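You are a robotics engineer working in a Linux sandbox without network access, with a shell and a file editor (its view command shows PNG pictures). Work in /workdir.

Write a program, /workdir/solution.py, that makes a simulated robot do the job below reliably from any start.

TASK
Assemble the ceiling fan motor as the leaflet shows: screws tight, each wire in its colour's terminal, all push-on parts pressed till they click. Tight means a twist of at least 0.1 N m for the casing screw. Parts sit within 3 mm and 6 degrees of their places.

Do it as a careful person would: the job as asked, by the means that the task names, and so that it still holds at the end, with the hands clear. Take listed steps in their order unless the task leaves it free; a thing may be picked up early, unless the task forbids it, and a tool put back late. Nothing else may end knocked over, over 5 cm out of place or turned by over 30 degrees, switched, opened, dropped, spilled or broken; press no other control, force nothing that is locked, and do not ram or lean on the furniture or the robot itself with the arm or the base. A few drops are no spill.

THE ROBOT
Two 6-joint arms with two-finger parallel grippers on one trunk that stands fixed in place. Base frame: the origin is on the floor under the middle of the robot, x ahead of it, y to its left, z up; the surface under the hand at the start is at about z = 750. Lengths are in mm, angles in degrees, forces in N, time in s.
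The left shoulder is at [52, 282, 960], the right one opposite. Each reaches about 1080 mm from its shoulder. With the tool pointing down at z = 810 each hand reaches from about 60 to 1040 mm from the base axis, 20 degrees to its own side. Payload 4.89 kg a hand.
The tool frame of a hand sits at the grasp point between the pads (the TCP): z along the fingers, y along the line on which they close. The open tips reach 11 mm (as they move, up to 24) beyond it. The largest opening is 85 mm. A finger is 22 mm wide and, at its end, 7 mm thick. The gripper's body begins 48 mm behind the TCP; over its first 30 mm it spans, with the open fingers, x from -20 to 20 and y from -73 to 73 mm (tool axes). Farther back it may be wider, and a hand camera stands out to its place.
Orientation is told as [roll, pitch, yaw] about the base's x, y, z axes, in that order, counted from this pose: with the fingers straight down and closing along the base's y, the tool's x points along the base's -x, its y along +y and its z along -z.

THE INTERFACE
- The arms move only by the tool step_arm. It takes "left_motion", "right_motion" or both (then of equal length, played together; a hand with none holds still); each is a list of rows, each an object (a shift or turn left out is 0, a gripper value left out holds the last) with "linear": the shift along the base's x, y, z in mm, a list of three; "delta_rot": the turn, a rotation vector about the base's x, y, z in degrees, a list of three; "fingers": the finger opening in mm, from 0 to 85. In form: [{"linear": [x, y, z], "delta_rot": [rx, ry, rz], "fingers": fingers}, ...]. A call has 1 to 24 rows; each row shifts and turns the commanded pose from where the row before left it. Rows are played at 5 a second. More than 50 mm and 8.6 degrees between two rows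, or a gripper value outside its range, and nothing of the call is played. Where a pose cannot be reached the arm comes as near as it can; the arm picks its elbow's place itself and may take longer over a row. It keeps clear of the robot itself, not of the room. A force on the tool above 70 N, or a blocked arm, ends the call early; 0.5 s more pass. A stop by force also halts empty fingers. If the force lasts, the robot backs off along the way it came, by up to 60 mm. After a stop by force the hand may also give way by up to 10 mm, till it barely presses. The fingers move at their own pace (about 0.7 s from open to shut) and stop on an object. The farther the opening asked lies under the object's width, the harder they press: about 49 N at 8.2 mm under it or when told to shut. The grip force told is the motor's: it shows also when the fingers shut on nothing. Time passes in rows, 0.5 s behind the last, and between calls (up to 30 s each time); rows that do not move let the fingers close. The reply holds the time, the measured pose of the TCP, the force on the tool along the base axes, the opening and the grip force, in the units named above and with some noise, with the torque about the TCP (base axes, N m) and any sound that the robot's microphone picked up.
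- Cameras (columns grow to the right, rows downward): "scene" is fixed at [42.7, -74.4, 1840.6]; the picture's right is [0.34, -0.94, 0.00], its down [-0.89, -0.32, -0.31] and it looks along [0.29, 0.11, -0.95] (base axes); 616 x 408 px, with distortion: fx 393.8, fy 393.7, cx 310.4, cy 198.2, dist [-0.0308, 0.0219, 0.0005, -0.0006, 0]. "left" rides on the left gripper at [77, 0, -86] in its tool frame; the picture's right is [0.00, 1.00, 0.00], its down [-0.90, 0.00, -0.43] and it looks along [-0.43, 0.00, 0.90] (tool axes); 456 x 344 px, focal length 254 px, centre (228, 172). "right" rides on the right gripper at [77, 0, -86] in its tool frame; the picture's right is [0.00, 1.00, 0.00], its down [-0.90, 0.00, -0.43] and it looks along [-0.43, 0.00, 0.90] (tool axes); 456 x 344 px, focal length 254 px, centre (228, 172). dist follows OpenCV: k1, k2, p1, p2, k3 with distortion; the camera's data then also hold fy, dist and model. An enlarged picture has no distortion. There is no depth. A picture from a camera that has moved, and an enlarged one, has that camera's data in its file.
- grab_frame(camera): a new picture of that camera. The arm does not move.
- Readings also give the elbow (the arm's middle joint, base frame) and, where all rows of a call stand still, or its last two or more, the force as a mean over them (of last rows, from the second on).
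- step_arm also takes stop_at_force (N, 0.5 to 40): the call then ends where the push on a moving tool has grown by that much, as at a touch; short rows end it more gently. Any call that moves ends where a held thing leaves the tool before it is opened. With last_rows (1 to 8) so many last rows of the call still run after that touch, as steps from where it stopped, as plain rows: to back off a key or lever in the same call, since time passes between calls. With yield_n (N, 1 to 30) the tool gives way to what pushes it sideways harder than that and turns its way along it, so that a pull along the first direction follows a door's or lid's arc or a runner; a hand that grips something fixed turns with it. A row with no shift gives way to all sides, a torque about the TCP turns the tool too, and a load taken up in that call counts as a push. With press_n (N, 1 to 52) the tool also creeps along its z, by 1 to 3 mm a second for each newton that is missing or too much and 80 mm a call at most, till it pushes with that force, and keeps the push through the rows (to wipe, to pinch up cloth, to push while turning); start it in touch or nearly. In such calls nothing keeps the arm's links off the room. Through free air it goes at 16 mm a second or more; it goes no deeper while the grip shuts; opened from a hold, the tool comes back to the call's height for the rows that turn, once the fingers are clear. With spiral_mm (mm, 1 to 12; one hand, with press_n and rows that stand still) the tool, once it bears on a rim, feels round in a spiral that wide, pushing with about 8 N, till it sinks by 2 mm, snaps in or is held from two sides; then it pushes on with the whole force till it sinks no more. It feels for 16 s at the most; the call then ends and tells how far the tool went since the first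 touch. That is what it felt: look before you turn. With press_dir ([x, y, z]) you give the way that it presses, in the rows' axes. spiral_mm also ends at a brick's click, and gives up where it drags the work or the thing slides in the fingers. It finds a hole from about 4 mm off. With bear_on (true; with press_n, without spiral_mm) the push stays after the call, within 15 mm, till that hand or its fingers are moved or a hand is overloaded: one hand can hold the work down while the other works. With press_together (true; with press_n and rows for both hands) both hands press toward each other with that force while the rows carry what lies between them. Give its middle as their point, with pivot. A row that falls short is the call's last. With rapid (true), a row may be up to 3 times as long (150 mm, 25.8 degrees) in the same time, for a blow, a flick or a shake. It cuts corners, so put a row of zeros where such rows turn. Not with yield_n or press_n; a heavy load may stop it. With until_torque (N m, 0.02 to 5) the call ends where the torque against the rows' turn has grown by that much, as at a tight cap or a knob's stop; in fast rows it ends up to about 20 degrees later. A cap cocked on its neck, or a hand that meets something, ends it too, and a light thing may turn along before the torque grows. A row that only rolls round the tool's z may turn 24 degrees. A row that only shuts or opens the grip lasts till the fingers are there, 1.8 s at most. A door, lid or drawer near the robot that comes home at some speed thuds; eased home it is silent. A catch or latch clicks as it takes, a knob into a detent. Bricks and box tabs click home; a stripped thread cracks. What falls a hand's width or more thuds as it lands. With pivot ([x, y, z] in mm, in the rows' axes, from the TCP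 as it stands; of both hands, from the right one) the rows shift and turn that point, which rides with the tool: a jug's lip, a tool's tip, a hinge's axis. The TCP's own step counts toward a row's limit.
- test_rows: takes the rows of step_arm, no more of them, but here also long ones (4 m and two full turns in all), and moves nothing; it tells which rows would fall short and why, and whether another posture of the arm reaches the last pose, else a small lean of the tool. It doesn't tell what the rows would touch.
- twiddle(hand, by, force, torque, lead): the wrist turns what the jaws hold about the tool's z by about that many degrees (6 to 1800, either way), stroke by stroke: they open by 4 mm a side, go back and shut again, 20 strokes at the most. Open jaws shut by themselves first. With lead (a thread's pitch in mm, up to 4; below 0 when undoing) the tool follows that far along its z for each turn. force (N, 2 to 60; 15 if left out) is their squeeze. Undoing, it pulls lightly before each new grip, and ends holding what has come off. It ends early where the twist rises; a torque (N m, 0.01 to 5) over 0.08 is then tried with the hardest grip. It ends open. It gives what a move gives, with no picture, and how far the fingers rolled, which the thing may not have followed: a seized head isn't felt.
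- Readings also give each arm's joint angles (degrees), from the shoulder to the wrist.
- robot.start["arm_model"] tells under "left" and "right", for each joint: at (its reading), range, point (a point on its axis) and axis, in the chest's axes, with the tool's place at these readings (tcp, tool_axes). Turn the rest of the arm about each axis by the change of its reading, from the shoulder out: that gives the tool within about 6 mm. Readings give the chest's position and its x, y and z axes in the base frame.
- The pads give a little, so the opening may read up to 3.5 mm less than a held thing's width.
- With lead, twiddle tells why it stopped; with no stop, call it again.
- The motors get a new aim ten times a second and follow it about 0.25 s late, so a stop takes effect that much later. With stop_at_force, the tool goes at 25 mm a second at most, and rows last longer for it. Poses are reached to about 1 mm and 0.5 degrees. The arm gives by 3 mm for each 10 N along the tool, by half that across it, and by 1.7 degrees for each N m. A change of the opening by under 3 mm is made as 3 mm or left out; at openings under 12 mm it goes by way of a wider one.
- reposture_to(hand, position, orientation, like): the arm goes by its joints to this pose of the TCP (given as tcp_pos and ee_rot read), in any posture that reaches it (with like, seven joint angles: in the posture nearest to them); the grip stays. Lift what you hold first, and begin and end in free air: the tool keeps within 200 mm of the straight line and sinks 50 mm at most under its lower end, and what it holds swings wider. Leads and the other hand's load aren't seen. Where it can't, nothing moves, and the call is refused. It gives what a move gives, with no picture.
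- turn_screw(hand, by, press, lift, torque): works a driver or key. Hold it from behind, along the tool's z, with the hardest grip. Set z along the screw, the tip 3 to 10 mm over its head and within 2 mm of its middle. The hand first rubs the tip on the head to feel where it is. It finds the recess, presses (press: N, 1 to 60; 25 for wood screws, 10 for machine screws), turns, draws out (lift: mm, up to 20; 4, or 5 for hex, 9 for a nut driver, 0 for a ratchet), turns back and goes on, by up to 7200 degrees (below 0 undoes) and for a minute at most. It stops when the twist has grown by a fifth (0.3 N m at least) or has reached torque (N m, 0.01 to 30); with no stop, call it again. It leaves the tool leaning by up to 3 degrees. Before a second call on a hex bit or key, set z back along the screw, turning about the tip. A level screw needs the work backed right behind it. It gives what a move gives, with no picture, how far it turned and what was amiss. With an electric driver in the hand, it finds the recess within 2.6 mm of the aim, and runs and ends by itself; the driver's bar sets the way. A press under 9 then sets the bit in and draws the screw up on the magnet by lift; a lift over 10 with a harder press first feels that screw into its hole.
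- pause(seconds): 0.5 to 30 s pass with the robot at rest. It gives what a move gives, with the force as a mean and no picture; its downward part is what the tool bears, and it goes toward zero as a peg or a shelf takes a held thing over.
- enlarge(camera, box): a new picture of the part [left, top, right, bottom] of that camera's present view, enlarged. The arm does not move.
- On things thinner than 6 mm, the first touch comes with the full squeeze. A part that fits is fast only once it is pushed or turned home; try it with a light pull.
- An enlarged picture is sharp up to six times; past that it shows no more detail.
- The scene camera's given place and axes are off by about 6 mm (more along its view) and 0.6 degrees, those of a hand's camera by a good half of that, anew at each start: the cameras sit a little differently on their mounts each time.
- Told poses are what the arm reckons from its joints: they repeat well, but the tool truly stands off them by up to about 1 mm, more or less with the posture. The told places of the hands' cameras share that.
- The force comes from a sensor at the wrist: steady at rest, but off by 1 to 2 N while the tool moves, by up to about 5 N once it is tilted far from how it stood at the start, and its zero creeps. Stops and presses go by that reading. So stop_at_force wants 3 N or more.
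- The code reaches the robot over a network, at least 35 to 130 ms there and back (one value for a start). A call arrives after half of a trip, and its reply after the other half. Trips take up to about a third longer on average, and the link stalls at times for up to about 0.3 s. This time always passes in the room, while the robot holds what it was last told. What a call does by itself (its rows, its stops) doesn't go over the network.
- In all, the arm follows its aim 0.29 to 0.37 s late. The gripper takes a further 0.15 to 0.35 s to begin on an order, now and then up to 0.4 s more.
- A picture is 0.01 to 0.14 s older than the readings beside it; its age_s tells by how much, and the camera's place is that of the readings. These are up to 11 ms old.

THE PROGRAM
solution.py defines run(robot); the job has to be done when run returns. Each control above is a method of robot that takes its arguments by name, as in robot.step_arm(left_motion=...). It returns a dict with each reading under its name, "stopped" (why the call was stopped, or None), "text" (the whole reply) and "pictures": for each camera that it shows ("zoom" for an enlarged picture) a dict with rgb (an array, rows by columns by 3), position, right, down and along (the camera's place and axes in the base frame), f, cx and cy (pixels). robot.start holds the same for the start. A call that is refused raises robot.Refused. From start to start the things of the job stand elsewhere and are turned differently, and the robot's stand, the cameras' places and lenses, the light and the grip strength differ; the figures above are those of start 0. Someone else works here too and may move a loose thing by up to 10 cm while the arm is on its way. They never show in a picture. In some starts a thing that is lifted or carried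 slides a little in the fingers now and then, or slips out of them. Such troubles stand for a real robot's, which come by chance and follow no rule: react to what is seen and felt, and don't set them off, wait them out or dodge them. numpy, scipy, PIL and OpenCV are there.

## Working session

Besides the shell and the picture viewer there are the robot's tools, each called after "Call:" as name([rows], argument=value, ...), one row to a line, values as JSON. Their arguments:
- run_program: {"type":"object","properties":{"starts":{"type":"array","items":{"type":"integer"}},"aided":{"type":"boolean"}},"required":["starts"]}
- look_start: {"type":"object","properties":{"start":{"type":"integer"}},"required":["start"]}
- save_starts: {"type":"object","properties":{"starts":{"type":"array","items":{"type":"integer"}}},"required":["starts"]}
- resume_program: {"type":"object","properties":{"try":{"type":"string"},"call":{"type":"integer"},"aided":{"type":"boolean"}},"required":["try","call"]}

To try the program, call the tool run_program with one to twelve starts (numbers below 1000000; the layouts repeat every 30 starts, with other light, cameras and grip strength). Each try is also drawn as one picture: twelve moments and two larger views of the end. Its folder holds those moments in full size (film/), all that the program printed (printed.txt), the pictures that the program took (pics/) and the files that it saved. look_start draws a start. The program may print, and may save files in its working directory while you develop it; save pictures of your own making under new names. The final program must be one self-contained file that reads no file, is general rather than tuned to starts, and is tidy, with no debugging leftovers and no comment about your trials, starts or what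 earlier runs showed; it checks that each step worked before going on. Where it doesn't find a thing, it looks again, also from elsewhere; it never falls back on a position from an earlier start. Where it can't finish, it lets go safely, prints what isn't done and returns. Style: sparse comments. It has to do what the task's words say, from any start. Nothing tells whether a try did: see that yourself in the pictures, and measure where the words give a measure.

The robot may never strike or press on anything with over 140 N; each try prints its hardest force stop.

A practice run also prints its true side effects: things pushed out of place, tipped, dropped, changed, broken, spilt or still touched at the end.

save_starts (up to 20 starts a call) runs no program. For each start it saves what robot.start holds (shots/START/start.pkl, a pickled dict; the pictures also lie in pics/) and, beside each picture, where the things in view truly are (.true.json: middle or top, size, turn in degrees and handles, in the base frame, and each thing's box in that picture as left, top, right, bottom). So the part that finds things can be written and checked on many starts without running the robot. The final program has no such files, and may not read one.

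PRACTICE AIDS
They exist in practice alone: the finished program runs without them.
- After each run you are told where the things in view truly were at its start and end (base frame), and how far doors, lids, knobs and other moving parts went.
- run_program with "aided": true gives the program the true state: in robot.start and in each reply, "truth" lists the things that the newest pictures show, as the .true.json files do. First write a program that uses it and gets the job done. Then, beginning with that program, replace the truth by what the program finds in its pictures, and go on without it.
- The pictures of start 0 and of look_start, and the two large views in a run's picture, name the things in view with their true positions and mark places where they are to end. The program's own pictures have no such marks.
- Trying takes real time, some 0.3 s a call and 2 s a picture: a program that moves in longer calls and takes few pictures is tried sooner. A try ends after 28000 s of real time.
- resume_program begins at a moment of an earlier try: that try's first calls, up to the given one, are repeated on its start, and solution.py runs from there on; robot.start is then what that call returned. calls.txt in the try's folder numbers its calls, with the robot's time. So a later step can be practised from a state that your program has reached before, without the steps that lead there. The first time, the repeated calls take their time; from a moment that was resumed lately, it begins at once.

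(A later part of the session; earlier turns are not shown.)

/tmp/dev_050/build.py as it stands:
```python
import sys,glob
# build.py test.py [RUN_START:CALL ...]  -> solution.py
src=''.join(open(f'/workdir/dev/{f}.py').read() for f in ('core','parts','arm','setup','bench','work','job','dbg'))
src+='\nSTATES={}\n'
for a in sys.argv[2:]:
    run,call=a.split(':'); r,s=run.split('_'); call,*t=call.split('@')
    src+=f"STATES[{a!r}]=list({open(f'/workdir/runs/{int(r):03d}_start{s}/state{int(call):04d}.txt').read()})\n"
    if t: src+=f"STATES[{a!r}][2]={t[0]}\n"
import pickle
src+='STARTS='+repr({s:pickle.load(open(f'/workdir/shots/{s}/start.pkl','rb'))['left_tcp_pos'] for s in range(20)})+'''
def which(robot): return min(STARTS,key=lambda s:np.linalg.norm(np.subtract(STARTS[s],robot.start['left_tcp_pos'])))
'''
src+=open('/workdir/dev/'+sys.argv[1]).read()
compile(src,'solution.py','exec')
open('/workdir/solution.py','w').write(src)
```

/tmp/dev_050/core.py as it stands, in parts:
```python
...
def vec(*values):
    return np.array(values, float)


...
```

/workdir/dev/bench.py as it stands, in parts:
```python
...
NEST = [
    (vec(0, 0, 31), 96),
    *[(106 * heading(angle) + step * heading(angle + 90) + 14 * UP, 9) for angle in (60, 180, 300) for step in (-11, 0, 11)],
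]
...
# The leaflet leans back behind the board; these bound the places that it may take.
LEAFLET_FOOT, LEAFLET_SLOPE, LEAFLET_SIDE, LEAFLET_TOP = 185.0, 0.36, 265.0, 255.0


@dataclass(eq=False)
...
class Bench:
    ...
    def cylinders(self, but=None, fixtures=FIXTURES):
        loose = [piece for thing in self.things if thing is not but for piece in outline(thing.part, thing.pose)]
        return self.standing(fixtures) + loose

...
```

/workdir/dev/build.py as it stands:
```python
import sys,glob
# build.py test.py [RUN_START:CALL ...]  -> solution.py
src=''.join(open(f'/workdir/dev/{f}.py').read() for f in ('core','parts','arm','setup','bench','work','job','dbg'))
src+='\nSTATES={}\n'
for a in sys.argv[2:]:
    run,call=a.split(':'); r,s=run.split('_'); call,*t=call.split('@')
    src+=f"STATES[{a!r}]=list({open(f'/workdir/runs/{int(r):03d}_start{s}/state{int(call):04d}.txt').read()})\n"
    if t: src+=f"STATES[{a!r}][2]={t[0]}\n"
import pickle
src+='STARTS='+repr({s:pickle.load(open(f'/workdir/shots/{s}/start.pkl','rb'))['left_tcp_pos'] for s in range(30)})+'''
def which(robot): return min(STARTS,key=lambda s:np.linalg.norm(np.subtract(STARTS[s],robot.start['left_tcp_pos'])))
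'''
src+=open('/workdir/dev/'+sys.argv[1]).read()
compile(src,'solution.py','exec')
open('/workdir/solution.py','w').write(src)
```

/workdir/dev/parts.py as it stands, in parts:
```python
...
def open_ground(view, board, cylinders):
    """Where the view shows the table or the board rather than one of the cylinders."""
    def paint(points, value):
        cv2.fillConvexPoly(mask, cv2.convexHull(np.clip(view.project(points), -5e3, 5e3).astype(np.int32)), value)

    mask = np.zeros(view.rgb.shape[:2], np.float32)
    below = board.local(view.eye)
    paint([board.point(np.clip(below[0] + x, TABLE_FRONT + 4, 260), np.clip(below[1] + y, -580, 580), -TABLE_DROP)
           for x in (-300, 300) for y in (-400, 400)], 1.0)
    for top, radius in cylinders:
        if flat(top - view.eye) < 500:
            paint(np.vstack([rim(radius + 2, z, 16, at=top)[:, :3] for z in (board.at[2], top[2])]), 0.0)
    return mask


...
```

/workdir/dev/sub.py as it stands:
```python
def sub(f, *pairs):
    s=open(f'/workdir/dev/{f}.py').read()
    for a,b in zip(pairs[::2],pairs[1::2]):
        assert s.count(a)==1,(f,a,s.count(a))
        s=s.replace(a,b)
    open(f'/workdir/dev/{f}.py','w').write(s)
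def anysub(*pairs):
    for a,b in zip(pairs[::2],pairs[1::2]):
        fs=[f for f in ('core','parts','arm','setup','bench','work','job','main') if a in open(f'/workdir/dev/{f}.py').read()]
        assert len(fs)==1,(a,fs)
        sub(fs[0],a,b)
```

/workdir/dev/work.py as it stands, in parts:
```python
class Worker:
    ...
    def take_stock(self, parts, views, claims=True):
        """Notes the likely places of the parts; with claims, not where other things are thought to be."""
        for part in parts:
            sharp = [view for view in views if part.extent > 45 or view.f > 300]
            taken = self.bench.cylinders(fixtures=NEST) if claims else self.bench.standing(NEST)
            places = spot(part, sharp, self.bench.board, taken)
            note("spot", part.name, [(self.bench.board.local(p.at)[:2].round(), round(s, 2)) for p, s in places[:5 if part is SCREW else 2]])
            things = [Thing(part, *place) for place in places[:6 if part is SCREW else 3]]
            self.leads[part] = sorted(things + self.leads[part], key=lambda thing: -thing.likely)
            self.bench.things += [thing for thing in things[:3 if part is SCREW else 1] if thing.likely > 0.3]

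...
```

View /workdir/m.png

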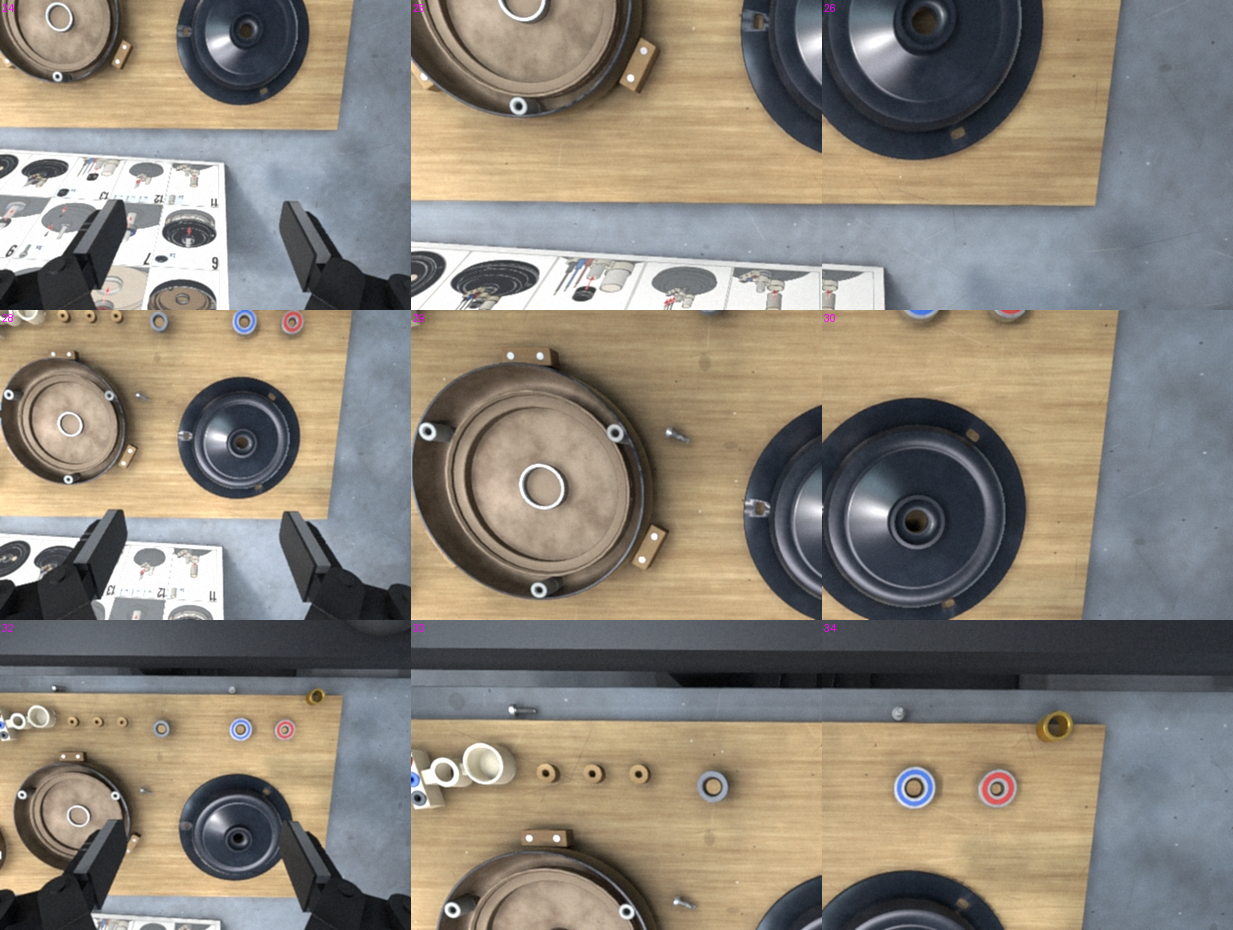

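```bash
cd /workdir && grep -n "LEAFLET\|NEST" /tmp/dev_050/bench.py /tmp/dev_050/work.py | head; python3 - <<'EOF'
exec(open('dev/sub.py').read())
sub('bench','''LEAFLET_FOOT, LEAFLET_SLOPE, LEAFLET_SIDE, LEAFLET_TOP = 185.0, 0.36, 265.0, 255.0
''','''LEAFLET_FOOT, LEAFLET_SLOPE, LEAFLET_SIDE, LEAFLET_TOP = 185.0, 0.36, 265.0, 255.0
DRAWINGS = [(vec(255, y, 0), 55) for y in range(-200, 201, 25)]
''')
sub('work','self.bench.cylinders(fixtures=NEST) if claims','self.bench.cylinders(fixtures=NEST + DRAWINGS) if claims')
sub('parts','TABLE_FRONT + 4, 260)','TABLE_FRONT + 4, 295)')
EOF
cat dev/t24.py; python3 dev/build.py x6.py
```

```text
/tmp/dev_050/bench.py:7:NEST = [
/tmp/dev_050/bench.py:11:FIXTURES = NEST + [
/tmp/dev_050/work.py:72:            taken = self.bench.cylinders(fixtures=NEST) if claims else self.bench.standing(NEST)
import re,glob,collections,numpy as np,sys
D=collections.defaultdict(list); S=collections.defaultdict(list)
for lg in sorted(glob.glob(f'/workdir/runs/{sys.argv[1]}*/log.txt')):
    for l in open(lg):
        m=re.match(r'#\d+ t\d+ (measure|in hand) ([a-z ]+) <([-\d.]+),([-\d.]+),([-\d.]+) .*?> <([-\d.]+),([-\d.]+),([-\d.]+) t([\d.]+).*> ([\d.]+)',l)
        if m:
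            v=np.array(m.groups()[2:],float); D[m[1]+' '+m[2]].append((np.hypot(*(v[3:5]-v[:2])),v[5]-v[2],v[6],v[7]))
        m=re.match(r'#\d+ t\d+ (inspect [a-z ]+) (left|right) <.*> ([\d.]+)',l) or re.match(r'#\d+ t\d+ (measure (terminal )?holder) <.*> ([\d.]+)',l) or re.match(r'#\d+ t\d+ ((bit)) .* ([\d.]+)$',l)
        if m: S[m[1]].append(float(m[3]))
for k,v in sorted(D.items()):
    v=np.array(v); P=lambda c:np.percentile(v[:,c],[0,10,50,90,100]).round(2 if c==3 else 1)
    print(k,len(v),'lat',P(0)[2:],'dz',P(1),'share',P(3)[:3])
for k,v in sorted(S.items()): print(k,len(v),np.percentile(v,[0,10,25,50,90]).round(2))
```

Call:
run_program(starts=[231,236,238,230,232,233,234,235,237,239,219,268], aided=true)

```text
start 231: the program ran to its end; ended at 1716 s after 1011 calls; force stops 0; side effects: none; picture: runs/054_start231/film.png
truly, at the start (base frame, mm): fan rotor middle [624.0, -205.0, 773.0], turned -90.0 degrees; wound stator middle [454.0, -195.0, 828.0], turned -70.0 degrees; brass spacer middle [388.0, 210.0, 770.0], turned -7.0 degrees; upper fan casing middle [618.0, 272.0, 784.0], turned -85.0 degrees; stop collar middle [414.0, 160.0, 775.0], turned -90.0 degrees; red-sealed bearing middle [414.0, 355.0, 775.0], turned -90.0 degrees; blue-sealed bearing middle [414.0, 285.0, 775.0], turned -90.0 degrees; casing screw middle [350.0, 30.0, 754.0], turned 17.0 degrees; nylon terminal holder middle [403.0, -58.0, 771.0], turned -78.0 degrees; running capacitor middle [369.0, -308.0, 776.0], turned -178.0 degrees; red wire tail middle [574.0, -320.0, 798.0], turned -90.0 degrees; blue wire tail middle [484.0, -320.0, 798.0], turned -90.0 degrees; black wire tail middle [529.0, -320.0, 798.0], turned -90.0 degrees; rubber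 shaft cap middle [765.0, -227.0, 758.0], turned -56.0 degrees; red screwdriver middle [529.0, -395.0, 777.0], turned -180.0 degrees; lower fan casing middle [564.0, 10.0, 777.0], turned -90.0 degrees
truly, at the end (base frame, mm): wound stator middle [564.0, 10.0, 829.0], turned -70.0 degrees; upper fan casing middle [564.0, 10.0, 811.0], turned -90.0 degrees; stop collar middle [414.0, 160.0, 775.0], turned -90.0 degrees; blue-sealed bearing middle [564.0, 10.0, 831.0], turned -90.0 degrees; nylon terminal holder middle [403.0, -58.0, 771.0], turned -78.0 degrees; running capacitor middle [369.0, -308.0, 776.0], turned -178.0 degrees; red wire tail middle [574.0, -320.0, 798.0], turned -90.0 degrees; blue wire tail middle [484.0, -320.0, 798.0], turned -90.0 degrees; black wire tail middle [529.0, -320.0, 798.0], turned -90.0 degrees; rubber shaft cap middle [765.0, -227.0, 758.0], turned -56.0 degrees
FAILED 9 screw Stuck('the left arm fell short')

start 236: the program ran to its end; ended at 2259 s after 984 calls; force stops 0; side effects: none; picture: runs/054_start236/film.png
truly, at the start (base frame, mm): fan rotor middle [574.0, -255.0, 773.0], turned -90.0 degrees; wound stator middle [340.0, -275.0, 825.0], turned -167.0 degrees; upper fan casing middle [539.0, 235.0, 784.0], turned -65.0 degrees; stop collar middle [364.0, 110.0, 775.0], turned -90.0 degrees; red-sealed bearing middle [364.0, 305.0, 775.0], turned -90.0 degrees; blue-sealed bearing middle [364.0, 235.0, 775.0], turned -90.0 degrees; casing screw middle [298.0, -84.0, 754.0], turned -116.0 degrees; casing screw middle [315.0, 106.0, 766.0], turned 142.0 degrees; casing screw middle [474.0, -304.0, 766.0], turned -39.0 degrees; nylon terminal holder middle [353.0, -108.0,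 771.0], turned -78.0 degrees; running capacitor middle [348.0, -374.0, 776.0], turned 41.0 degrees; red wire tail middle [524.0, -370.0, 798.0], turned -90.0 degrees; blue wire tail middle [434.0, -370.0, 798.0], turned -90.0 degrees; black wire tail middle [479.0, -370.0, 798.0], turned -90.0 degrees; rubber shaft cap middle [721.0, -373.0, 758.0], turned -136.0 degrees; red screwdriver middle [479.0, -445.0, 777.0], turned -180.0 degrees
truly, at the end (base frame, mm): fan rotor middle [515.0, -41.0, 785.0], turned -61.0 degrees; wound stator middle [515.0, -40.0, 829.0], turned -109.0 degrees; brass spacer middle [515.0, -40.0, 805.0], turned 140.0 degrees; upper fan casing middle [515.0, -40.0, 811.0], turned -91.0 degrees; stop collar middle [515.0, -40.0, 841.0], turned -91.0 degrees; red-sealed bearing middle [515.0, -41.0, 772.0], turned -90.0 degrees; blue-sealed bearing middle [515.0, -40.0, 831.0], turned -91.0 degrees; casing screw middle [602.0, -42.0, 790.0], turned 66.0 degrees; casing screw middle [470.0, -115.0, 790.0], turned 123.0 degrees; casing screw middle [473.0, 35.0, 790.0], turned 138.0 degrees; nylon terminal holder middle [515.0, -34.0, 856.0], turned -92.0 degrees; running capacitor middle [516.0, -7.0, 873.0], turned 160.0 degrees; red wire tail middle [498.0, -71.0, 887.0], turned -92.0 degrees; blue wire tail middle [514.0, -71.0, 887.0], turned -91.0 degrees; black wire tail middle [530.0, -72.0, 887.0], turned -91.0 degrees; rubber shaft cap middle [515.0, -40.0, 886.0], turned -56.0 degrees

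start 238: the program ran to its end; ended at 2436 s after 1086 calls; force stops 0; side effects: none; picture: runs/054_start238/film.png
truly, at the start (base frame, mm): fan rotor middle [474.0, -255.0, 773.0], turned -90.0 degrees; wound stator middle [239.0, -274.0, 824.0], turned 102.0 degrees; brass spacer middle [213.0, 351.0, 770.0], turned -150.0 degrees; upper fan casing middle [439.0, 235.0, 784.0], turned -65.0 degrees; stop collar middle [264.0, 110.0, 775.0], turned -90.0 degrees; red-sealed bearing middle [264.0, 305.0, 775.0], turned -90.0 degrees; blue-sealed bearing middle [264.0, 235.0, 775.0], turned -90.0 degrees; casing screw middle [200.0, -59.0, 754.0], turned 146.0 degrees; casing screw middle [200.0, 222.0, 760.0], turned -148.0 degrees; casing screw middle [370.0, 78.0, 766.0], turned 10.0 degrees; nylon terminal holder middle [253.0, -108.0, 771.0], turned -78.0 degrees; running capacitor middle [264.0, -370.0, 785.0], turned -90.0 degrees; red wire tail middle [424.0, -370.0, 798.0], turned -90.0 degrees; blue wire tail middle [334.0, -370.0, 798.0], turned -90.0 degrees; black wire tail middle [379.0, -370.0, 798.0], turned -90.0 degrees; rubber shaft cap middle [528.0, -414.0, 770.0], turned -79.0 degrees
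truly, at the end (base frame, mm): wound stator middle [416.0, -40.0, 829.0], turned 160.0 degrees; upper fan casing middle [416.0, -40.0, 811.0], turned -91.0 degrees; stop collar middle [416.0, -40.0, 841.0], turned -149.0 degrees; blue-sealed bearing middle [416.0, -40.0, 831.0], turned -90.0 degrees; casing screw middle [372.0, -115.0, 790.0], turned -51.0 degrees; casing screw middle [503.0, -41.0, 790.0], turned -36.0 degrees; casing screw middle [373.0, 36.0, 790.0], turned -28.0 degrees; nylon terminal holder middle [416.0, -34.0, 856.0], turned -92.0 degrees; running capacitor middle [417.0, -8.0, 873.0], turned 179.0 degrees; red wire tail middle [399.0, -70.0, 887.0], turned -91.0 degrees; blue wire tail middle [415.0, -71.0, 887.0], turned -90.0 degrees; black wire tail middle [431.0, -71.0, 887.0], turned -90.0 degrees; rubber shaft cap middle [416.0, -40.0, 886.0], turned 13.0 degrees

start 230: the program ran to its end; ended at 2566 s after 1166 calls; force stops 0; side effects: none; picture: runs/054_start230/film.png
truly, at the start (base frame, mm): fan rotor middle [624.0, -205.0, 773.0], turned -90.0 degrees; wound stator middle [454.0, -195.0, 828.0], turned -70.0 degrees; brass spacer middle [535.0, 195.0, 770.0], turned 60.0 degrees; upper fan casing middle [626.0, 356.0, 784.0], turned -9.0 degrees; stop collar middle [414.0, 160.0, 775.0], turned -90.0 degrees; red-sealed bearing middle [414.0, 355.0, 775.0], turned -90.0 degrees; blue-sealed bearing middle [414.0, 285.0, 775.0], turned -90.0 degrees; casing screw middle [372.0, 107.0, 766.0], turned -180.0 degrees; casing screw middle [343.0, 304.0, 754.0], turned -159.0 degrees; casing screw middle [498.0, 123.0, 766.0], turned -6.0 degrees; nylon terminal holder middle [376.0, -34.0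, 771.0], turned 40.0 degrees; running capacitor middle [448.0, -330.0, 775.0], turned -21.0 degrees; red wire tail middle [574.0, -320.0, 798.0], turned -90.0 degrees; blue wire tail middle [484.0, -320.0, 798.0], turned -90.0 degrees; black wire tail middle [529.0, -320.0, 798.0], turned -90.0 degrees; rubber shaft cap middle [743.0, -255.0, 763.0], turned 77.0 degrees
truly, at the end (base frame, mm): fan rotor middle [566.0, 8.0, 785.0], turned -61.0 degrees; wound stator middle [566.0, 9.0, 829.0], turned -71.0 degrees; brass spacer middle [565.0, 9.0, 805.0], turned 64.0 degrees; upper fan casing middle [566.0, 9.0, 811.0], turned 29.0 degrees; stop collar middle [566.0, 8.0, 841.0], turned -91.0 degrees; blue-sealed bearing middle [566.0, 9.0, 831.0], turned -92.0 degrees; casing screw middle [652.0, 7.0, 790.0], turned -130.0 degrees; casing screw middle [520.0, -66.0, 790.0], turned -121.0 degrees; casing screw middle [523.0, 85.0, 790.0], turned 54.0 degrees; nylon terminal holder middle [566.0, 15.0, 856.0], turned -91.0 degrees; running capacitor middle [566.0, 42.0, 873.0], turned -164.0 degrees; red wire tail middle [549.0, -22.0, 887.0], turned -90.0 degrees; blue wire tail middle [565.0, -22.0, 887.0], turned -91.0 degrees; black wire tail middle [581.0, -22.0, 887.0], turned -91.0 degrees; rubber shaft cap middle [566.0, 9.0, 886.0], turned 89.0 degrees

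start 232: the program ran to its end; ended at 2022 s after 910 calls; force stops 0; side effects: none; picture: runs/054_start232/film.png
truly, at the start (base frame, mm): fan rotor middle [574.0, -155.0, 773.0], turned -90.0 degrees; wound stator middle [404.0, -145.0, 828.0], turned -70.0 degrees; brass spacer middle [364.0, 270.0, 770.0], turned -90.0 degrees; upper fan casing middle [539.0, 335.0, 784.0], turned -65.0 degrees; stop collar middle [364.0, 210.0, 775.0], turned -90.0 degrees; red-sealed bearing middle [364.0, 405.0, 775.0], turned -90.0 degrees; blue-sealed bearing middle [364.0, 335.0, 775.0], turned -90.0 degrees; casing screw middle [318.0, 232.0, 766.0], turned -7.0 degrees; casing screw middle [394.0, 160.0, 766.0], turned 158.0 degrees; nylon terminal holder middle [299.0, 27.0, 768.0], turned 78.0 degrees; running capacitor middle [333.0, -329.0, 775.0], turned -108.0 degrees; red wire tail middle [524.0, -270.0, 798.0], turned -90.0 degrees; blue wire tail middle [434.0, -270.0, 798.0], turned -90.0 degrees; black wire tail middle [479.0, -270.0, 798.0], turned -90.0 degrees; rubber shaft cap middle [663.0, -313.0, 770.0], turned 128.0 degrees; fan leaflet middle [794.0, 177.0, 883.0], turned -91.0 degrees
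truly, at the end (base frame, mm): wound stator middle [516.0, 59.0, 829.0], turned 48.0 degrees; upper fan casing middle [516.0, 59.0, 811.0], turned -91.0 degrees; stop collar middle [516.0, 59.0, 841.0], turned -91.0 degrees; blue-sealed bearing middle [516.0, 59.0, 831.0], turned -90.0 degrees; casing screw middle [471.0, -16.0, 790.0], turned 118.0 degrees; casing screw middle [473.0, 135.0, 790.0], turned -2.0 degrees; casing screw middle [603.0, 58.0, 790.0], turned -149.0 degrees; nylon terminal holder middle [516.0, 66.0, 856.0], turned -91.0 degrees; running capacitor middle [517.0, 92.0, 873.0], turned -170.0 degrees; red wire tail middle [500.0, 28.0, 887.0], turned -89.0 degrees; blue wire tail middle [516.0, 28.0, 887.0], turned -90.0 degrees; black wire tail middle [532.0, 28.0, 887.0], turned -91.0 degrees; rubber shaft cap middle [516.0, 59.0, 886.0], turned -143.0 degrees

start 233: the program ran to its end; ended at 2486 s after 1139 calls; force stops 0; side effects: none; picture: runs/054_start233/film.png
truly, at the start (base frame, mm): fan rotor middle [478.0, -215.0, 773.0], turned -6.0 degrees; wound stator middle [304.0, -195.0, 828.0], turned -70.0 degrees; upper fan casing middle [444.0, 256.0, 784.0], turned 96.0 degrees; stop collar middle [264.0, 160.0, 775.0], turned -90.0 degrees; red-sealed bearing middle [264.0, 355.0, 775.0], turned -90.0 degrees; blue-sealed bearing middle [264.0, 285.0, 775.0], turned -90.0 degrees; casing screw middle [283.0, 41.0, 766.0], turned -122.0 degrees; casing screw middle [379.0, -292.0, 766.0], turned 50.0 degrees; nylon terminal holder middle [253.0, -58.0, 771.0], turned -78.0 degrees; running capacitor middle [231.0, -340.0, 775.0], turned 76.0 degrees; red wire tail middle [424.0, -320.0,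 798.0], turned -90.0 degrees; blue wire tail middle [334.0, -320.0, 798.0], turned -90.0 degrees; black wire tail middle [379.0, -320.0, 798.0], turned -90.0 degrees; rubber shaft cap middle [572.0, -342.0, 770.0], turned 92.0 degrees; fan leaflet middle [716.0, 17.0, 883.0], turned -86.0 degrees; red screwdriver middle [379.0, -395.0, 777.0], turned -180.0 degrees
truly, at the end (base frame, mm): wound stator middle [416.0, 10.0, 829.0], turned -70.0 degrees; upper fan casing middle [415.0, 10.0, 811.0], turned 150.0 degrees; stop collar middle [415.0, 10.0, 842.0], turned -92.0 degrees; blue-sealed bearing middle [415.0, 10.0, 831.0], turned -90.0 degrees; casing screw middle [503.0, 10.0, 790.0], turned 72.0 degrees; casing screw middle [372.0, 85.0, 790.0], turned -3.0 degrees; casing screw middle [372.0, -65.0, 790.0], turned -50.0 degrees; nylon terminal holder middle [416.0, 17.0, 856.0], turned -90.0 degrees; running capacitor middle [416.0, 43.0, 873.0], turned -9.0 degrees; red wire tail middle [400.0, -20.0, 887.0], turned -88.0 degrees; blue wire tail middle [416.0, -20.0, 887.0], turned -88.0 degrees; black wire tail middle [432.0, -20.0, 887.0], turned -87.0 degrees; rubber shaft cap middle [416.0, 10.0, 886.0], turned -176.0 degrees

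start 234: the program ran to its end; ended at 2526 s after 1023 calls; force stops 0; side effects: none; picture: runs/054_start234/film.png
truly, at the start (base frame, mm): fan rotor middle [624.0, -205.0, 773.0], turned -90.0 degrees; wound stator middle [454.0, -195.0, 828.0], turned -70.0 degrees; brass spacer middle [362.0, 331.0, 770.0], turned -60.0 degrees; upper fan casing middle [599.0, 360.0, 784.0], turned 90.0 degrees; stop collar middle [414.0, 160.0, 775.0], turned -90.0 degrees; red-sealed bearing middle [414.0, 355.0, 775.0], turned -90.0 degrees; blue-sealed bearing middle [414.0, 285.0, 775.0], turned -90.0 degrees; casing screw middle [337.0, 122.0, 754.0], turned 156.0 degrees; casing screw middle [347.0, -143.0, 754.0], turned 132.0 degrees; casing screw middle [452.0, 125.0, 766.0], turned -4.0 degrees; nylon terminal holder middle [376.0, -26.0, 771.0], turned -29.0 degrees; running capacitor middle [394.0, -322.0, 775.0], turned -100.0 degrees; red wire tail middle [574.0, -320.0, 798.0], turned -90.0 degrees; blue wire tail middle [484.0, -320.0, 798.0], turned -90.0 degrees; black wire tail middle [529.0, -320.0, 798.0], turned -90.0 degrees; rubber shaft cap middle [697.0, -368.0, 770.0], turned -81.0 degrees
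truly, at the end (base frame, mm): wound stator middle [565.0, 9.0, 829.0], turned -71.0 degrees; upper fan casing middle [565.0, 9.0, 811.0], turned 149.0 degrees; stop collar middle [565.0, 9.0, 842.0], turned -93.0 degrees; blue-sealed bearing middle [565.0, 9.0, 831.0], turned -80.0 degrees; casing screw middle [652.0, 8.0, 790.0], turned -165.0 degrees; casing screw middle [521.0, -66.0, 790.0], turned -134.0 degrees; casing screw middle [522.0, 85.0, 790.0], turned 8.0 degrees; nylon terminal holder middle [565.0, 16.0, 856.0], turned -92.0 degrees; running capacitor middle [566.0, 42.0, 873.0], turned 168.0 degrees; red wire tail middle [548.0, -21.0, 887.0], turned -132.0 degrees; blue wire tail middle [564.0, -22.0, 887.0], turned -91.0 degrees; black wire tail middle [580.0, -22.0, 887.0], turned -91.0 degrees; rubber shaft cap middle [565.0, 9.0, 886.0], turned 10.0 degrees

start 235: the program ran to its end; ended at 2415 s after 1152 calls; force stops 0; side effects: none; picture: runs/054_start235/film.png
truly, at the start (base frame, mm): fan rotor middle [524.0, -105.0, 773.0], turned -90.0 degrees; wound stator middle [362.0, -105.0, 828.0], turned -11.0 degrees; brass spacer middle [236.0, 357.0, 761.0], turned 89.0 degrees; upper fan casing middle [502.0, 392.0, 784.0], turned -97.0 degrees; stop collar middle [314.0, 260.0, 775.0], turned -90.0 degrees; red-sealed bearing middle [314.0, 455.0, 775.0], turned -90.0 degrees; blue-sealed bearing middle [314.0, 385.0, 775.0], turned -90.0 degrees; nylon terminal holder middle [277.0, 27.0, 771.0], turned -22.0 degrees; running capacitor middle [271.0, -214.0, 775.0], turned -93.0 degrees; red wire tail middle [474.0, -220.0, 798.0], turned -90.0 degrees; black wire tail middle [429.0, -220.0,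 798.0], turned -90.0 degrees; rubber shaft cap middle [573.0, -276.0, 770.0], turned 61.0 degrees; lower fan casing middle [464.0, 110.0, 777.0], turned -90.0 degrees; fan leaflet middle [768.0, 139.0, 883.0], turned -90.0 degrees; fan job board middle [444.0, 110.0, 763.0], turned -90.0 degrees; red screwdriver middle [429.0, -295.0, 777.0], turned -180.0 degrees
truly, at the end (base frame, mm): fan rotor middle [465.0, 110.0, 785.0], turned -61.0 degrees; wound stator middle [466.0, 109.0, 829.0], turned -13.0 degrees; brass spacer middle [466.0, 110.0, 805.0], turned 140.0 degrees; upper fan casing middle [466.0, 109.0, 811.0], turned -91.0 degrees; stop collar middle [466.0, 109.0, 841.0], turned -93.0 degrees; red-sealed bearing middle [466.0, 110.0, 772.0], turned -96.0 degrees; blue-sealed bearing middle [466.0, 109.0, 831.0], turned -91.0 degrees; casing screw middle [421.0, 35.0, 790.0], turned 86.0 degrees; casing screw middle [424.0, 186.0, 790.0], turned 18.0 degrees; casing screw middle [553.0, 108.0, 790.0], turned 45.0 degrees; nylon terminal holder middle [466.0, 116.0, 856.0], turned -93.0 degrees; running capacitor middle [468.0, 142.0, 873.0], turned 167.0 degrees; red wire tail middle [448.0, 80.0, 887.0], turned -92.0 degrees; blue wire tail middle [464.0, 79.0, 887.0], turned -109.0 degrees; black wire tail middle [480.0, 78.0, 887.0], turned -92.0 degrees; rubber shaft cap middle [466.0, 109.0, 886.0], turned 151.0 degrees

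start 237: the program ran to its end; ended at 2200 s after 948 calls; force stops 0; side effects: none; picture: runs/054_start237/film.png
truly, at the start (base frame, mm): fan rotor middle [524.0, -205.0, 773.0], turned -90.0 degrees; wound stator middle [354.0, -195.0, 828.0], turned -70.0 degrees; brass spacer middle [280.0, 419.0, 770.0], turned -37.0 degrees; upper fan casing middle [489.0, 285.0, 784.0], turned -65.0 degrees; stop collar middle [314.0, 160.0, 775.0], turned -90.0 degrees; red-sealed bearing middle [314.0, 355.0, 775.0], turned -90.0 degrees; blue-sealed bearing middle [314.0, 285.0, 775.0], turned -90.0 degrees; casing screw middle [355.0, 128.0, 766.0], turned -5.0 degrees; casing screw middle [323.0, 209.0, 766.0], turned 153.0 degrees; casing screw middle [274.0, 54.0, 766.0], turned 59.0 degrees; nylon terminal holder middle [293.0, -29.0, 771.0], turned -75.0 degrees; running capacitor middle [272.0, -337.0, 775.0], turned -53.0 degrees; red wire tail middle [474.0, -320.0, 798.0], turned -90.0 degrees; blue wire tail middle [384.0, -320.0, 798.0], turned -90.0 degrees; black wire tail middle [429.0, -320.0, 798.0], turned -90.0 degrees; rubber shaft cap middle [624.0, -364.0, 770.0], turned 48.0 degrees
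truly, at the end (base frame, mm): wound stator middle [465.0, 9.0, 829.0], turned -70.0 degrees; upper fan casing middle [466.0, 10.0, 811.0], turned -91.0 degrees; stop collar middle [465.0, 9.0, 842.0], turned -93.0 degrees; blue-sealed bearing middle [466.0, 10.0, 831.0], turned -91.0 degrees; casing screw middle [553.0, 7.0, 790.0], turned -126.0 degrees; casing screw middle [420.0, -65.0, 790.0], turned 130.0 degrees; casing screw middle [424.0, 86.0, 790.0], turned 13.0 degrees; nylon terminal holder middle [466.0, 16.0, 856.0], turned -92.0 degrees; running capacitor middle [466.0, 43.0, 873.0], turned 13.0 degrees; red wire tail middle [449.0, -21.0, 887.0], turned -90.0 degrees; blue wire tail middle [465.0, -21.0, 887.0], turned -89.0 degrees; black wire tail middle [481.0, -22.0, 887.0], turned -89.0 degrees; rubber shaft cap middle [465.0, 10.0, 886.0], turned 139.0 degrees

start 239: the program ran to its end; ended at 643 s after 452 calls; force stops 0; side effects: none; picture: runs/054_start239/film.png
truly, at the start (base frame, mm): fan rotor middle [524.0, -255.0, 773.0], turned -90.0 degrees; wound stator middle [345.0, -240.0, 828.0], turned 75.0 degrees; upper fan casing middle [495.0, 202.0, 784.0], turned 95.0 degrees; stop collar middle [314.0, 110.0, 775.0], turned -90.0 degrees; red-sealed bearing middle [314.0, 305.0, 775.0], turned -90.0 degrees; blue-sealed bearing middle [314.0, 235.0, 775.0], turned -90.0 degrees; casing screw middle [339.0, 68.0, 766.0], turned -103.0 degrees; casing screw middle [275.0, 2.0, 766.0], turned -167.0 degrees; nylon terminal holder middle [289.0, -95.0, 771.0], turned -96.0 degrees; running capacitor middle [272.0, -384.0, 775.0], turned -82.0 degrees; red wire tail middle [474.0, -370.0, 798.0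], turned -90.0 degrees; blue wire tail middle [384.0, -370.0, 798.0], turned -90.0 degrees; black wire tail middle [429.0, -370.0, 798.0], turned -90.0 degrees; rubber shaft cap middle [598.0, -367.0, 770.0], turned 71.0 degrees; fan leaflet middle [767.0, -2.0, 883.0], turned -94.0 degrees; lower fan casing middle [464.0, -40.0, 777.0], turned -90.0 degrees
truly, at the end (base frame, mm): wound stator middle [463.0, -40.0, 829.0], turned 76.0 degrees; upper fan casing middle [462.0, -39.0, 811.0], turned 161.0 degrees; stop collar middle [314.0, 110.0, 775.0], turned -90.0 degrees; blue-sealed bearing middle [462.0, -39.0, 831.0], turned -89.0 degrees; casing screw middle [503.0, -261.0, 772.0], turned 58.0 degrees; casing screw middle [275.0, 2.0, 766.0], turned -167.0 degrees; nylon terminal holder middle [289.0, -95.0, 771.0], turned -96.0 degrees; running capacitor middle [272.0, -384.0, 775.0], turned -82.0 degrees; red wire tail middle [474.0, -370.0, 798.0], turned -90.0 degrees; blue wire tail middle [384.0, -370.0, 798.0], turned -90.0 degrees; black wire tail middle [429.0, -370.0, 798.0], turned -90.0 degrees; rubber shaft cap middle [598.0, -367.0, 770.0], turned 71.0 degrees
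FAILED 7 screw Stuck('the screw hole is not where it should be')

start 219: the program ran to its end; ended at 2754 s after 1154 calls; force stops 0; side effects: none; picture: runs/054_start219/film.png
truly, at the start (base frame, mm): fan rotor middle [624.0, -205.0, 773.0], turned -90.0 degrees; wound stator middle [454.0, -195.0, 828.0], turned -70.0 degrees; brass spacer middle [386.0, 467.0, 761.0], turned 177.0 degrees; upper fan casing middle [608.0, 376.0, 784.0], turned 172.0 degrees; stop collar middle [414.0, 160.0, 775.0], turned -90.0 degrees; red-sealed bearing middle [414.0, 355.0, 775.0], turned -90.0 degrees; blue-sealed bearing middle [414.0, 285.0, 775.0], turned -90.0 degrees; casing screw middle [355.0, 118.0, 760.0], turned -138.0 degrees; casing screw middle [425.0, 108.0, 766.0], turned 120.0 degrees; casing screw middle [349.0, -107.0, 754.0], turned -26.0 degrees; nylon terminal holder middle [403.0, -58.0, 771.0], turned -78.0 degrees; running capacitor middle [397.0, -373.0, 775.0], turned -99.0 degrees; red wire tail middle [574.0, -320.0, 798.0], turned -90.0 degrees; blue wire tail middle [484.0, -320.0, 798.0], turned -90.0 degrees; black wire tail middle [529.0, -320.0, 798.0], turned -90.0 degrees; rubber shaft cap middle [702.0, -334.0, 770.0], turned -20.0 degrees
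truly, at the end (base frame, mm): wound stator middle [568.0, 10.0, 829.0], turned -75.0 degrees; upper fan casing middle [568.0, 10.0, 811.0], turned 145.0 degrees; stop collar middle [568.0, 10.0, 841.0], turned -94.0 degrees; blue-sealed bearing middle [568.0, 10.0, 831.0], turned -94.0 degrees; casing screw middle [530.0, 88.0, 790.0], turned 5.0 degrees; casing screw middle [655.0, 4.0, 790.0], turned -175.0 degrees; casing screw middle [519.0, -62.0, 790.0], turned -39.0 degrees; nylon terminal holder middle [568.0, 17.0, 856.0], turned -95.0 degrees; running capacitor middle [571.0, 43.0, 873.0], turned 167.0 degrees; red wire tail middle [549.0, -19.0, 887.0], turned -94.0 degrees; blue wire tail middle [565.0, -20.0, 887.0], turned -94.0 degrees; black wire tail middle [581.0, -22.0, 887.0], turned -94.0 degrees; rubber shaft cap middle [568.0, 10.0, 886.0], turned 66.0 degrees

start 268: the program ran to its end; ended at 2366 s after 993 calls; force stops 0; side effects: none; picture: runs/054_start268/film.png
truly, at the start (base frame, mm): fan rotor middle [474.0, -255.0, 773.0], turned -90.0 degrees; wound stator middle [239.0, -274.0, 824.0], turned 102.0 degrees; brass spacer middle [213.0, 351.0, 770.0], turned -150.0 degrees; upper fan casing middle [439.0, 235.0, 784.0], turned -65.0 degrees; stop collar middle [264.0, 110.0, 775.0], turned -90.0 degrees; red-sealed bearing middle [264.0, 305.0, 775.0], turned -90.0 degrees; blue-sealed bearing middle [264.0, 235.0, 775.0], turned -90.0 degrees; nylon terminal holder middle [253.0, -108.0, 771.0], turned -78.0 degrees; running capacitor middle [264.0, -370.0, 785.0], turned -90.0 degrees; red wire tail middle [424.0, -370.0, 798.0], turned -90.0 degrees; blue wire tail middle [334.0, -370.0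, 798.0], turned -90.0 degrees; black wire tail middle [379.0, -370.0, 798.0], turned -90.0 degrees; rubber shaft cap middle [528.0, -414.0, 770.0], turned -79.0 degrees; fan leaflet middle [724.0, -3.0, 883.0], turned -93.0 degrees; red screwdriver middle [379.0, -445.0, 777.0], turned -180.0 degrees; lower fan casing middle [414.0, -40.0, 777.0], turned -90.0 degrees
truly, at the end (base frame, mm): wound stator middle [415.0, -41.0, 829.0], turned 165.0 degrees; upper fan casing middle [415.0, -41.0, 811.0], turned -91.0 degrees; stop collar middle [415.0, -41.0, 842.0], turned -91.0 degrees; blue-sealed bearing middle [415.0, -41.0, 831.0], turned -91.0 degrees; casing screw middle [372.0, 34.0, 790.0], turned -172.0 degrees; casing screw middle [502.0, -42.0, 790.0], turned -166.0 degrees; casing screw middle [371.0, -116.0, 790.0], turned 113.0 degrees; nylon terminal holder middle [415.0, -34.0, 856.0], turned -92.0 degrees; running capacitor middle [416.0, -8.0, 873.0], turned 179.0 degrees; red wire tail middle [398.0, -72.0, 887.0], turned -90.0 degrees; blue wire tail middle [414.0, -72.0, 887.0], turned -91.0 degrees; black wire tail middle [487.0, 159.0, 766.0], turned 79.0 degrees; rubber shaft cap middle [528.0, -414.0, 770.0], turned -79.0 degrees
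FAILED 21 black wire IndexError('index 0 is out of bounds for axis 0 with size 0')
```

```bash
cd /workdir && for s in 231 236 238 230 232 233 234 235 237 239 219 268; do echo "== $s"; grep -E "TROUBLE|NOT HOME|FAILED" runs/054_start$s/log.txt | cut -c1-130; done; grep -B22 "FAILED" runs/054_start268/log.txt | tail -14
```

```text
== 231
#364 t570 TROUBLE Trouble('the screw slipped out')
#490 t800 TROUBLE Trouble('a finger met something beside the screw')
#500 t813 TROUBLE Trouble('the left arm fell short')
#583 t974 TROUBLE Trouble('the right arm fell short')
#634 t1070 TROUBLE Trouble('the left arm fell short')
#703 t1185 TROUBLE Trouble('the left arm fell short')
#769 t1316 TROUBLE Trouble('the left arm fell short')
#799 t1379 TROUBLE Trouble('the right arm fell short')
#855 t1457 TROUBLE Trouble('the left arm fell short')
#1007 t1711 TROUBLE Trouble('the left arm fell short')
#1007 t1711 FAILED Stuck('the left arm fell short')
== 236
#909 t2121 TROUBLE Trouble('the fingers missed the rubber cap')
== 238
== 230
== 232
== 233
#116 t175 TROUBLE Trouble('a finger met something beside the rotor')
== 234
#478 t883 TROUBLE Miss('the bit has found no recess')
#499 t1086 TROUBLE Miss('the bit has found no recess')
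#609 t1534 TROUBLE Miss('a screw jams before its head is down')
== 235
#420 t618 TROUBLE Trouble('the fingers missed the screw')
#487 t731 TROUBLE Trouble('the screw slipped out')
#690 t1413 TROUBLE Miss('a screw jams before its head is down')
#1024 t2182 TROUBLE Trouble('the blue wire slipped out')
== 237
== 239
#308 t494 TROUBLE Miss('the screw does not go in')
#316 t510 TROUBLE Miss('the screw hole is not where it should be')
#322 t514 TROUBLE Miss('the screw hole is not where it should be')
#350 t551 TROUBLE Miss('the screw hole is not where it should be')
#369 t567 TROUBLE Miss('the screw hole is not where it should be')
#388 t583 TROUBLE Miss('the screw hole is not where it should be')
#410 t606 TROUBLE Miss('the screw hole is not where it should be')
#429 t622 TROUBLE Miss('the screw hole is not where it should be')
#448 t638 TROUBLE Miss('the screw hole is not where it should be')
#448 t638 FAILED Stuck('the screw hole is not where it should be')
== 219
#566 t1170 TROUBLE Miss('a screw jams before its head is down')
#712 t1864 TROUBLE Miss('a screw jams before its head is down')
#768 t2003 TROUBLE Miss('a screw jams before its head is down')
#792 t2062 TROUBLE Miss('a screw jams before its head is down')
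== 268
#315 t507 TROUBLE Trouble('the screw slipped out')
#921 t2205 TROUBLE Trouble('the black wire slipped out')
#960 t2294 TROUBLE Miss('the black wire did not change hands')
#984 t2349 FAILED IndexError('index 0 is out of bounds for axis 0 with size 0')
  File "solution.py", line 1539, in look_in_hand
    pose, share = gripped_pose(arm.load, view, arm.opening)
                  ~~~~~~~~~~~~^^^^^^^^^^^^^^^^^^^^^^^^^^^^^
  File "solution.py", line 985, in gripped_pose
    for start in likely_changes(shape, pads, view, doubt * spread, 0.3 + part.extent / 150)]
                 ~~~~~~~~~~~~~~^^^^^^^^^^^^^^^^^^^^^^^^^^^^^^^^^^^^^^^^^^^^^^^^^^^^^^^^^^^^
  File "solution.py", line 317, in likely_changes
    score, pixels = rate_changes(shape, guess, view, changes, blur)
                    ~~~~~~~~~~~~^^^^^^^^^^^^^^^^^^^^^^^^^^^^^^^^^^^
  File "solution.py", line 296, in rate_changes
    edges = edges[np.linspace(0, len(edges) - 1, 120).astype(int)]
            ~~~~~^^^^^^^^^^^^^^^^^^^^^^^^^^^^^^^^^^^^^^^^^^^^^^^^^
IndexError: index 0 is out of bounds for axis 0 with size 0
#984 t2349 FAILED IndexError('index 0 is out of bounds for axis 0 with size 0')
```

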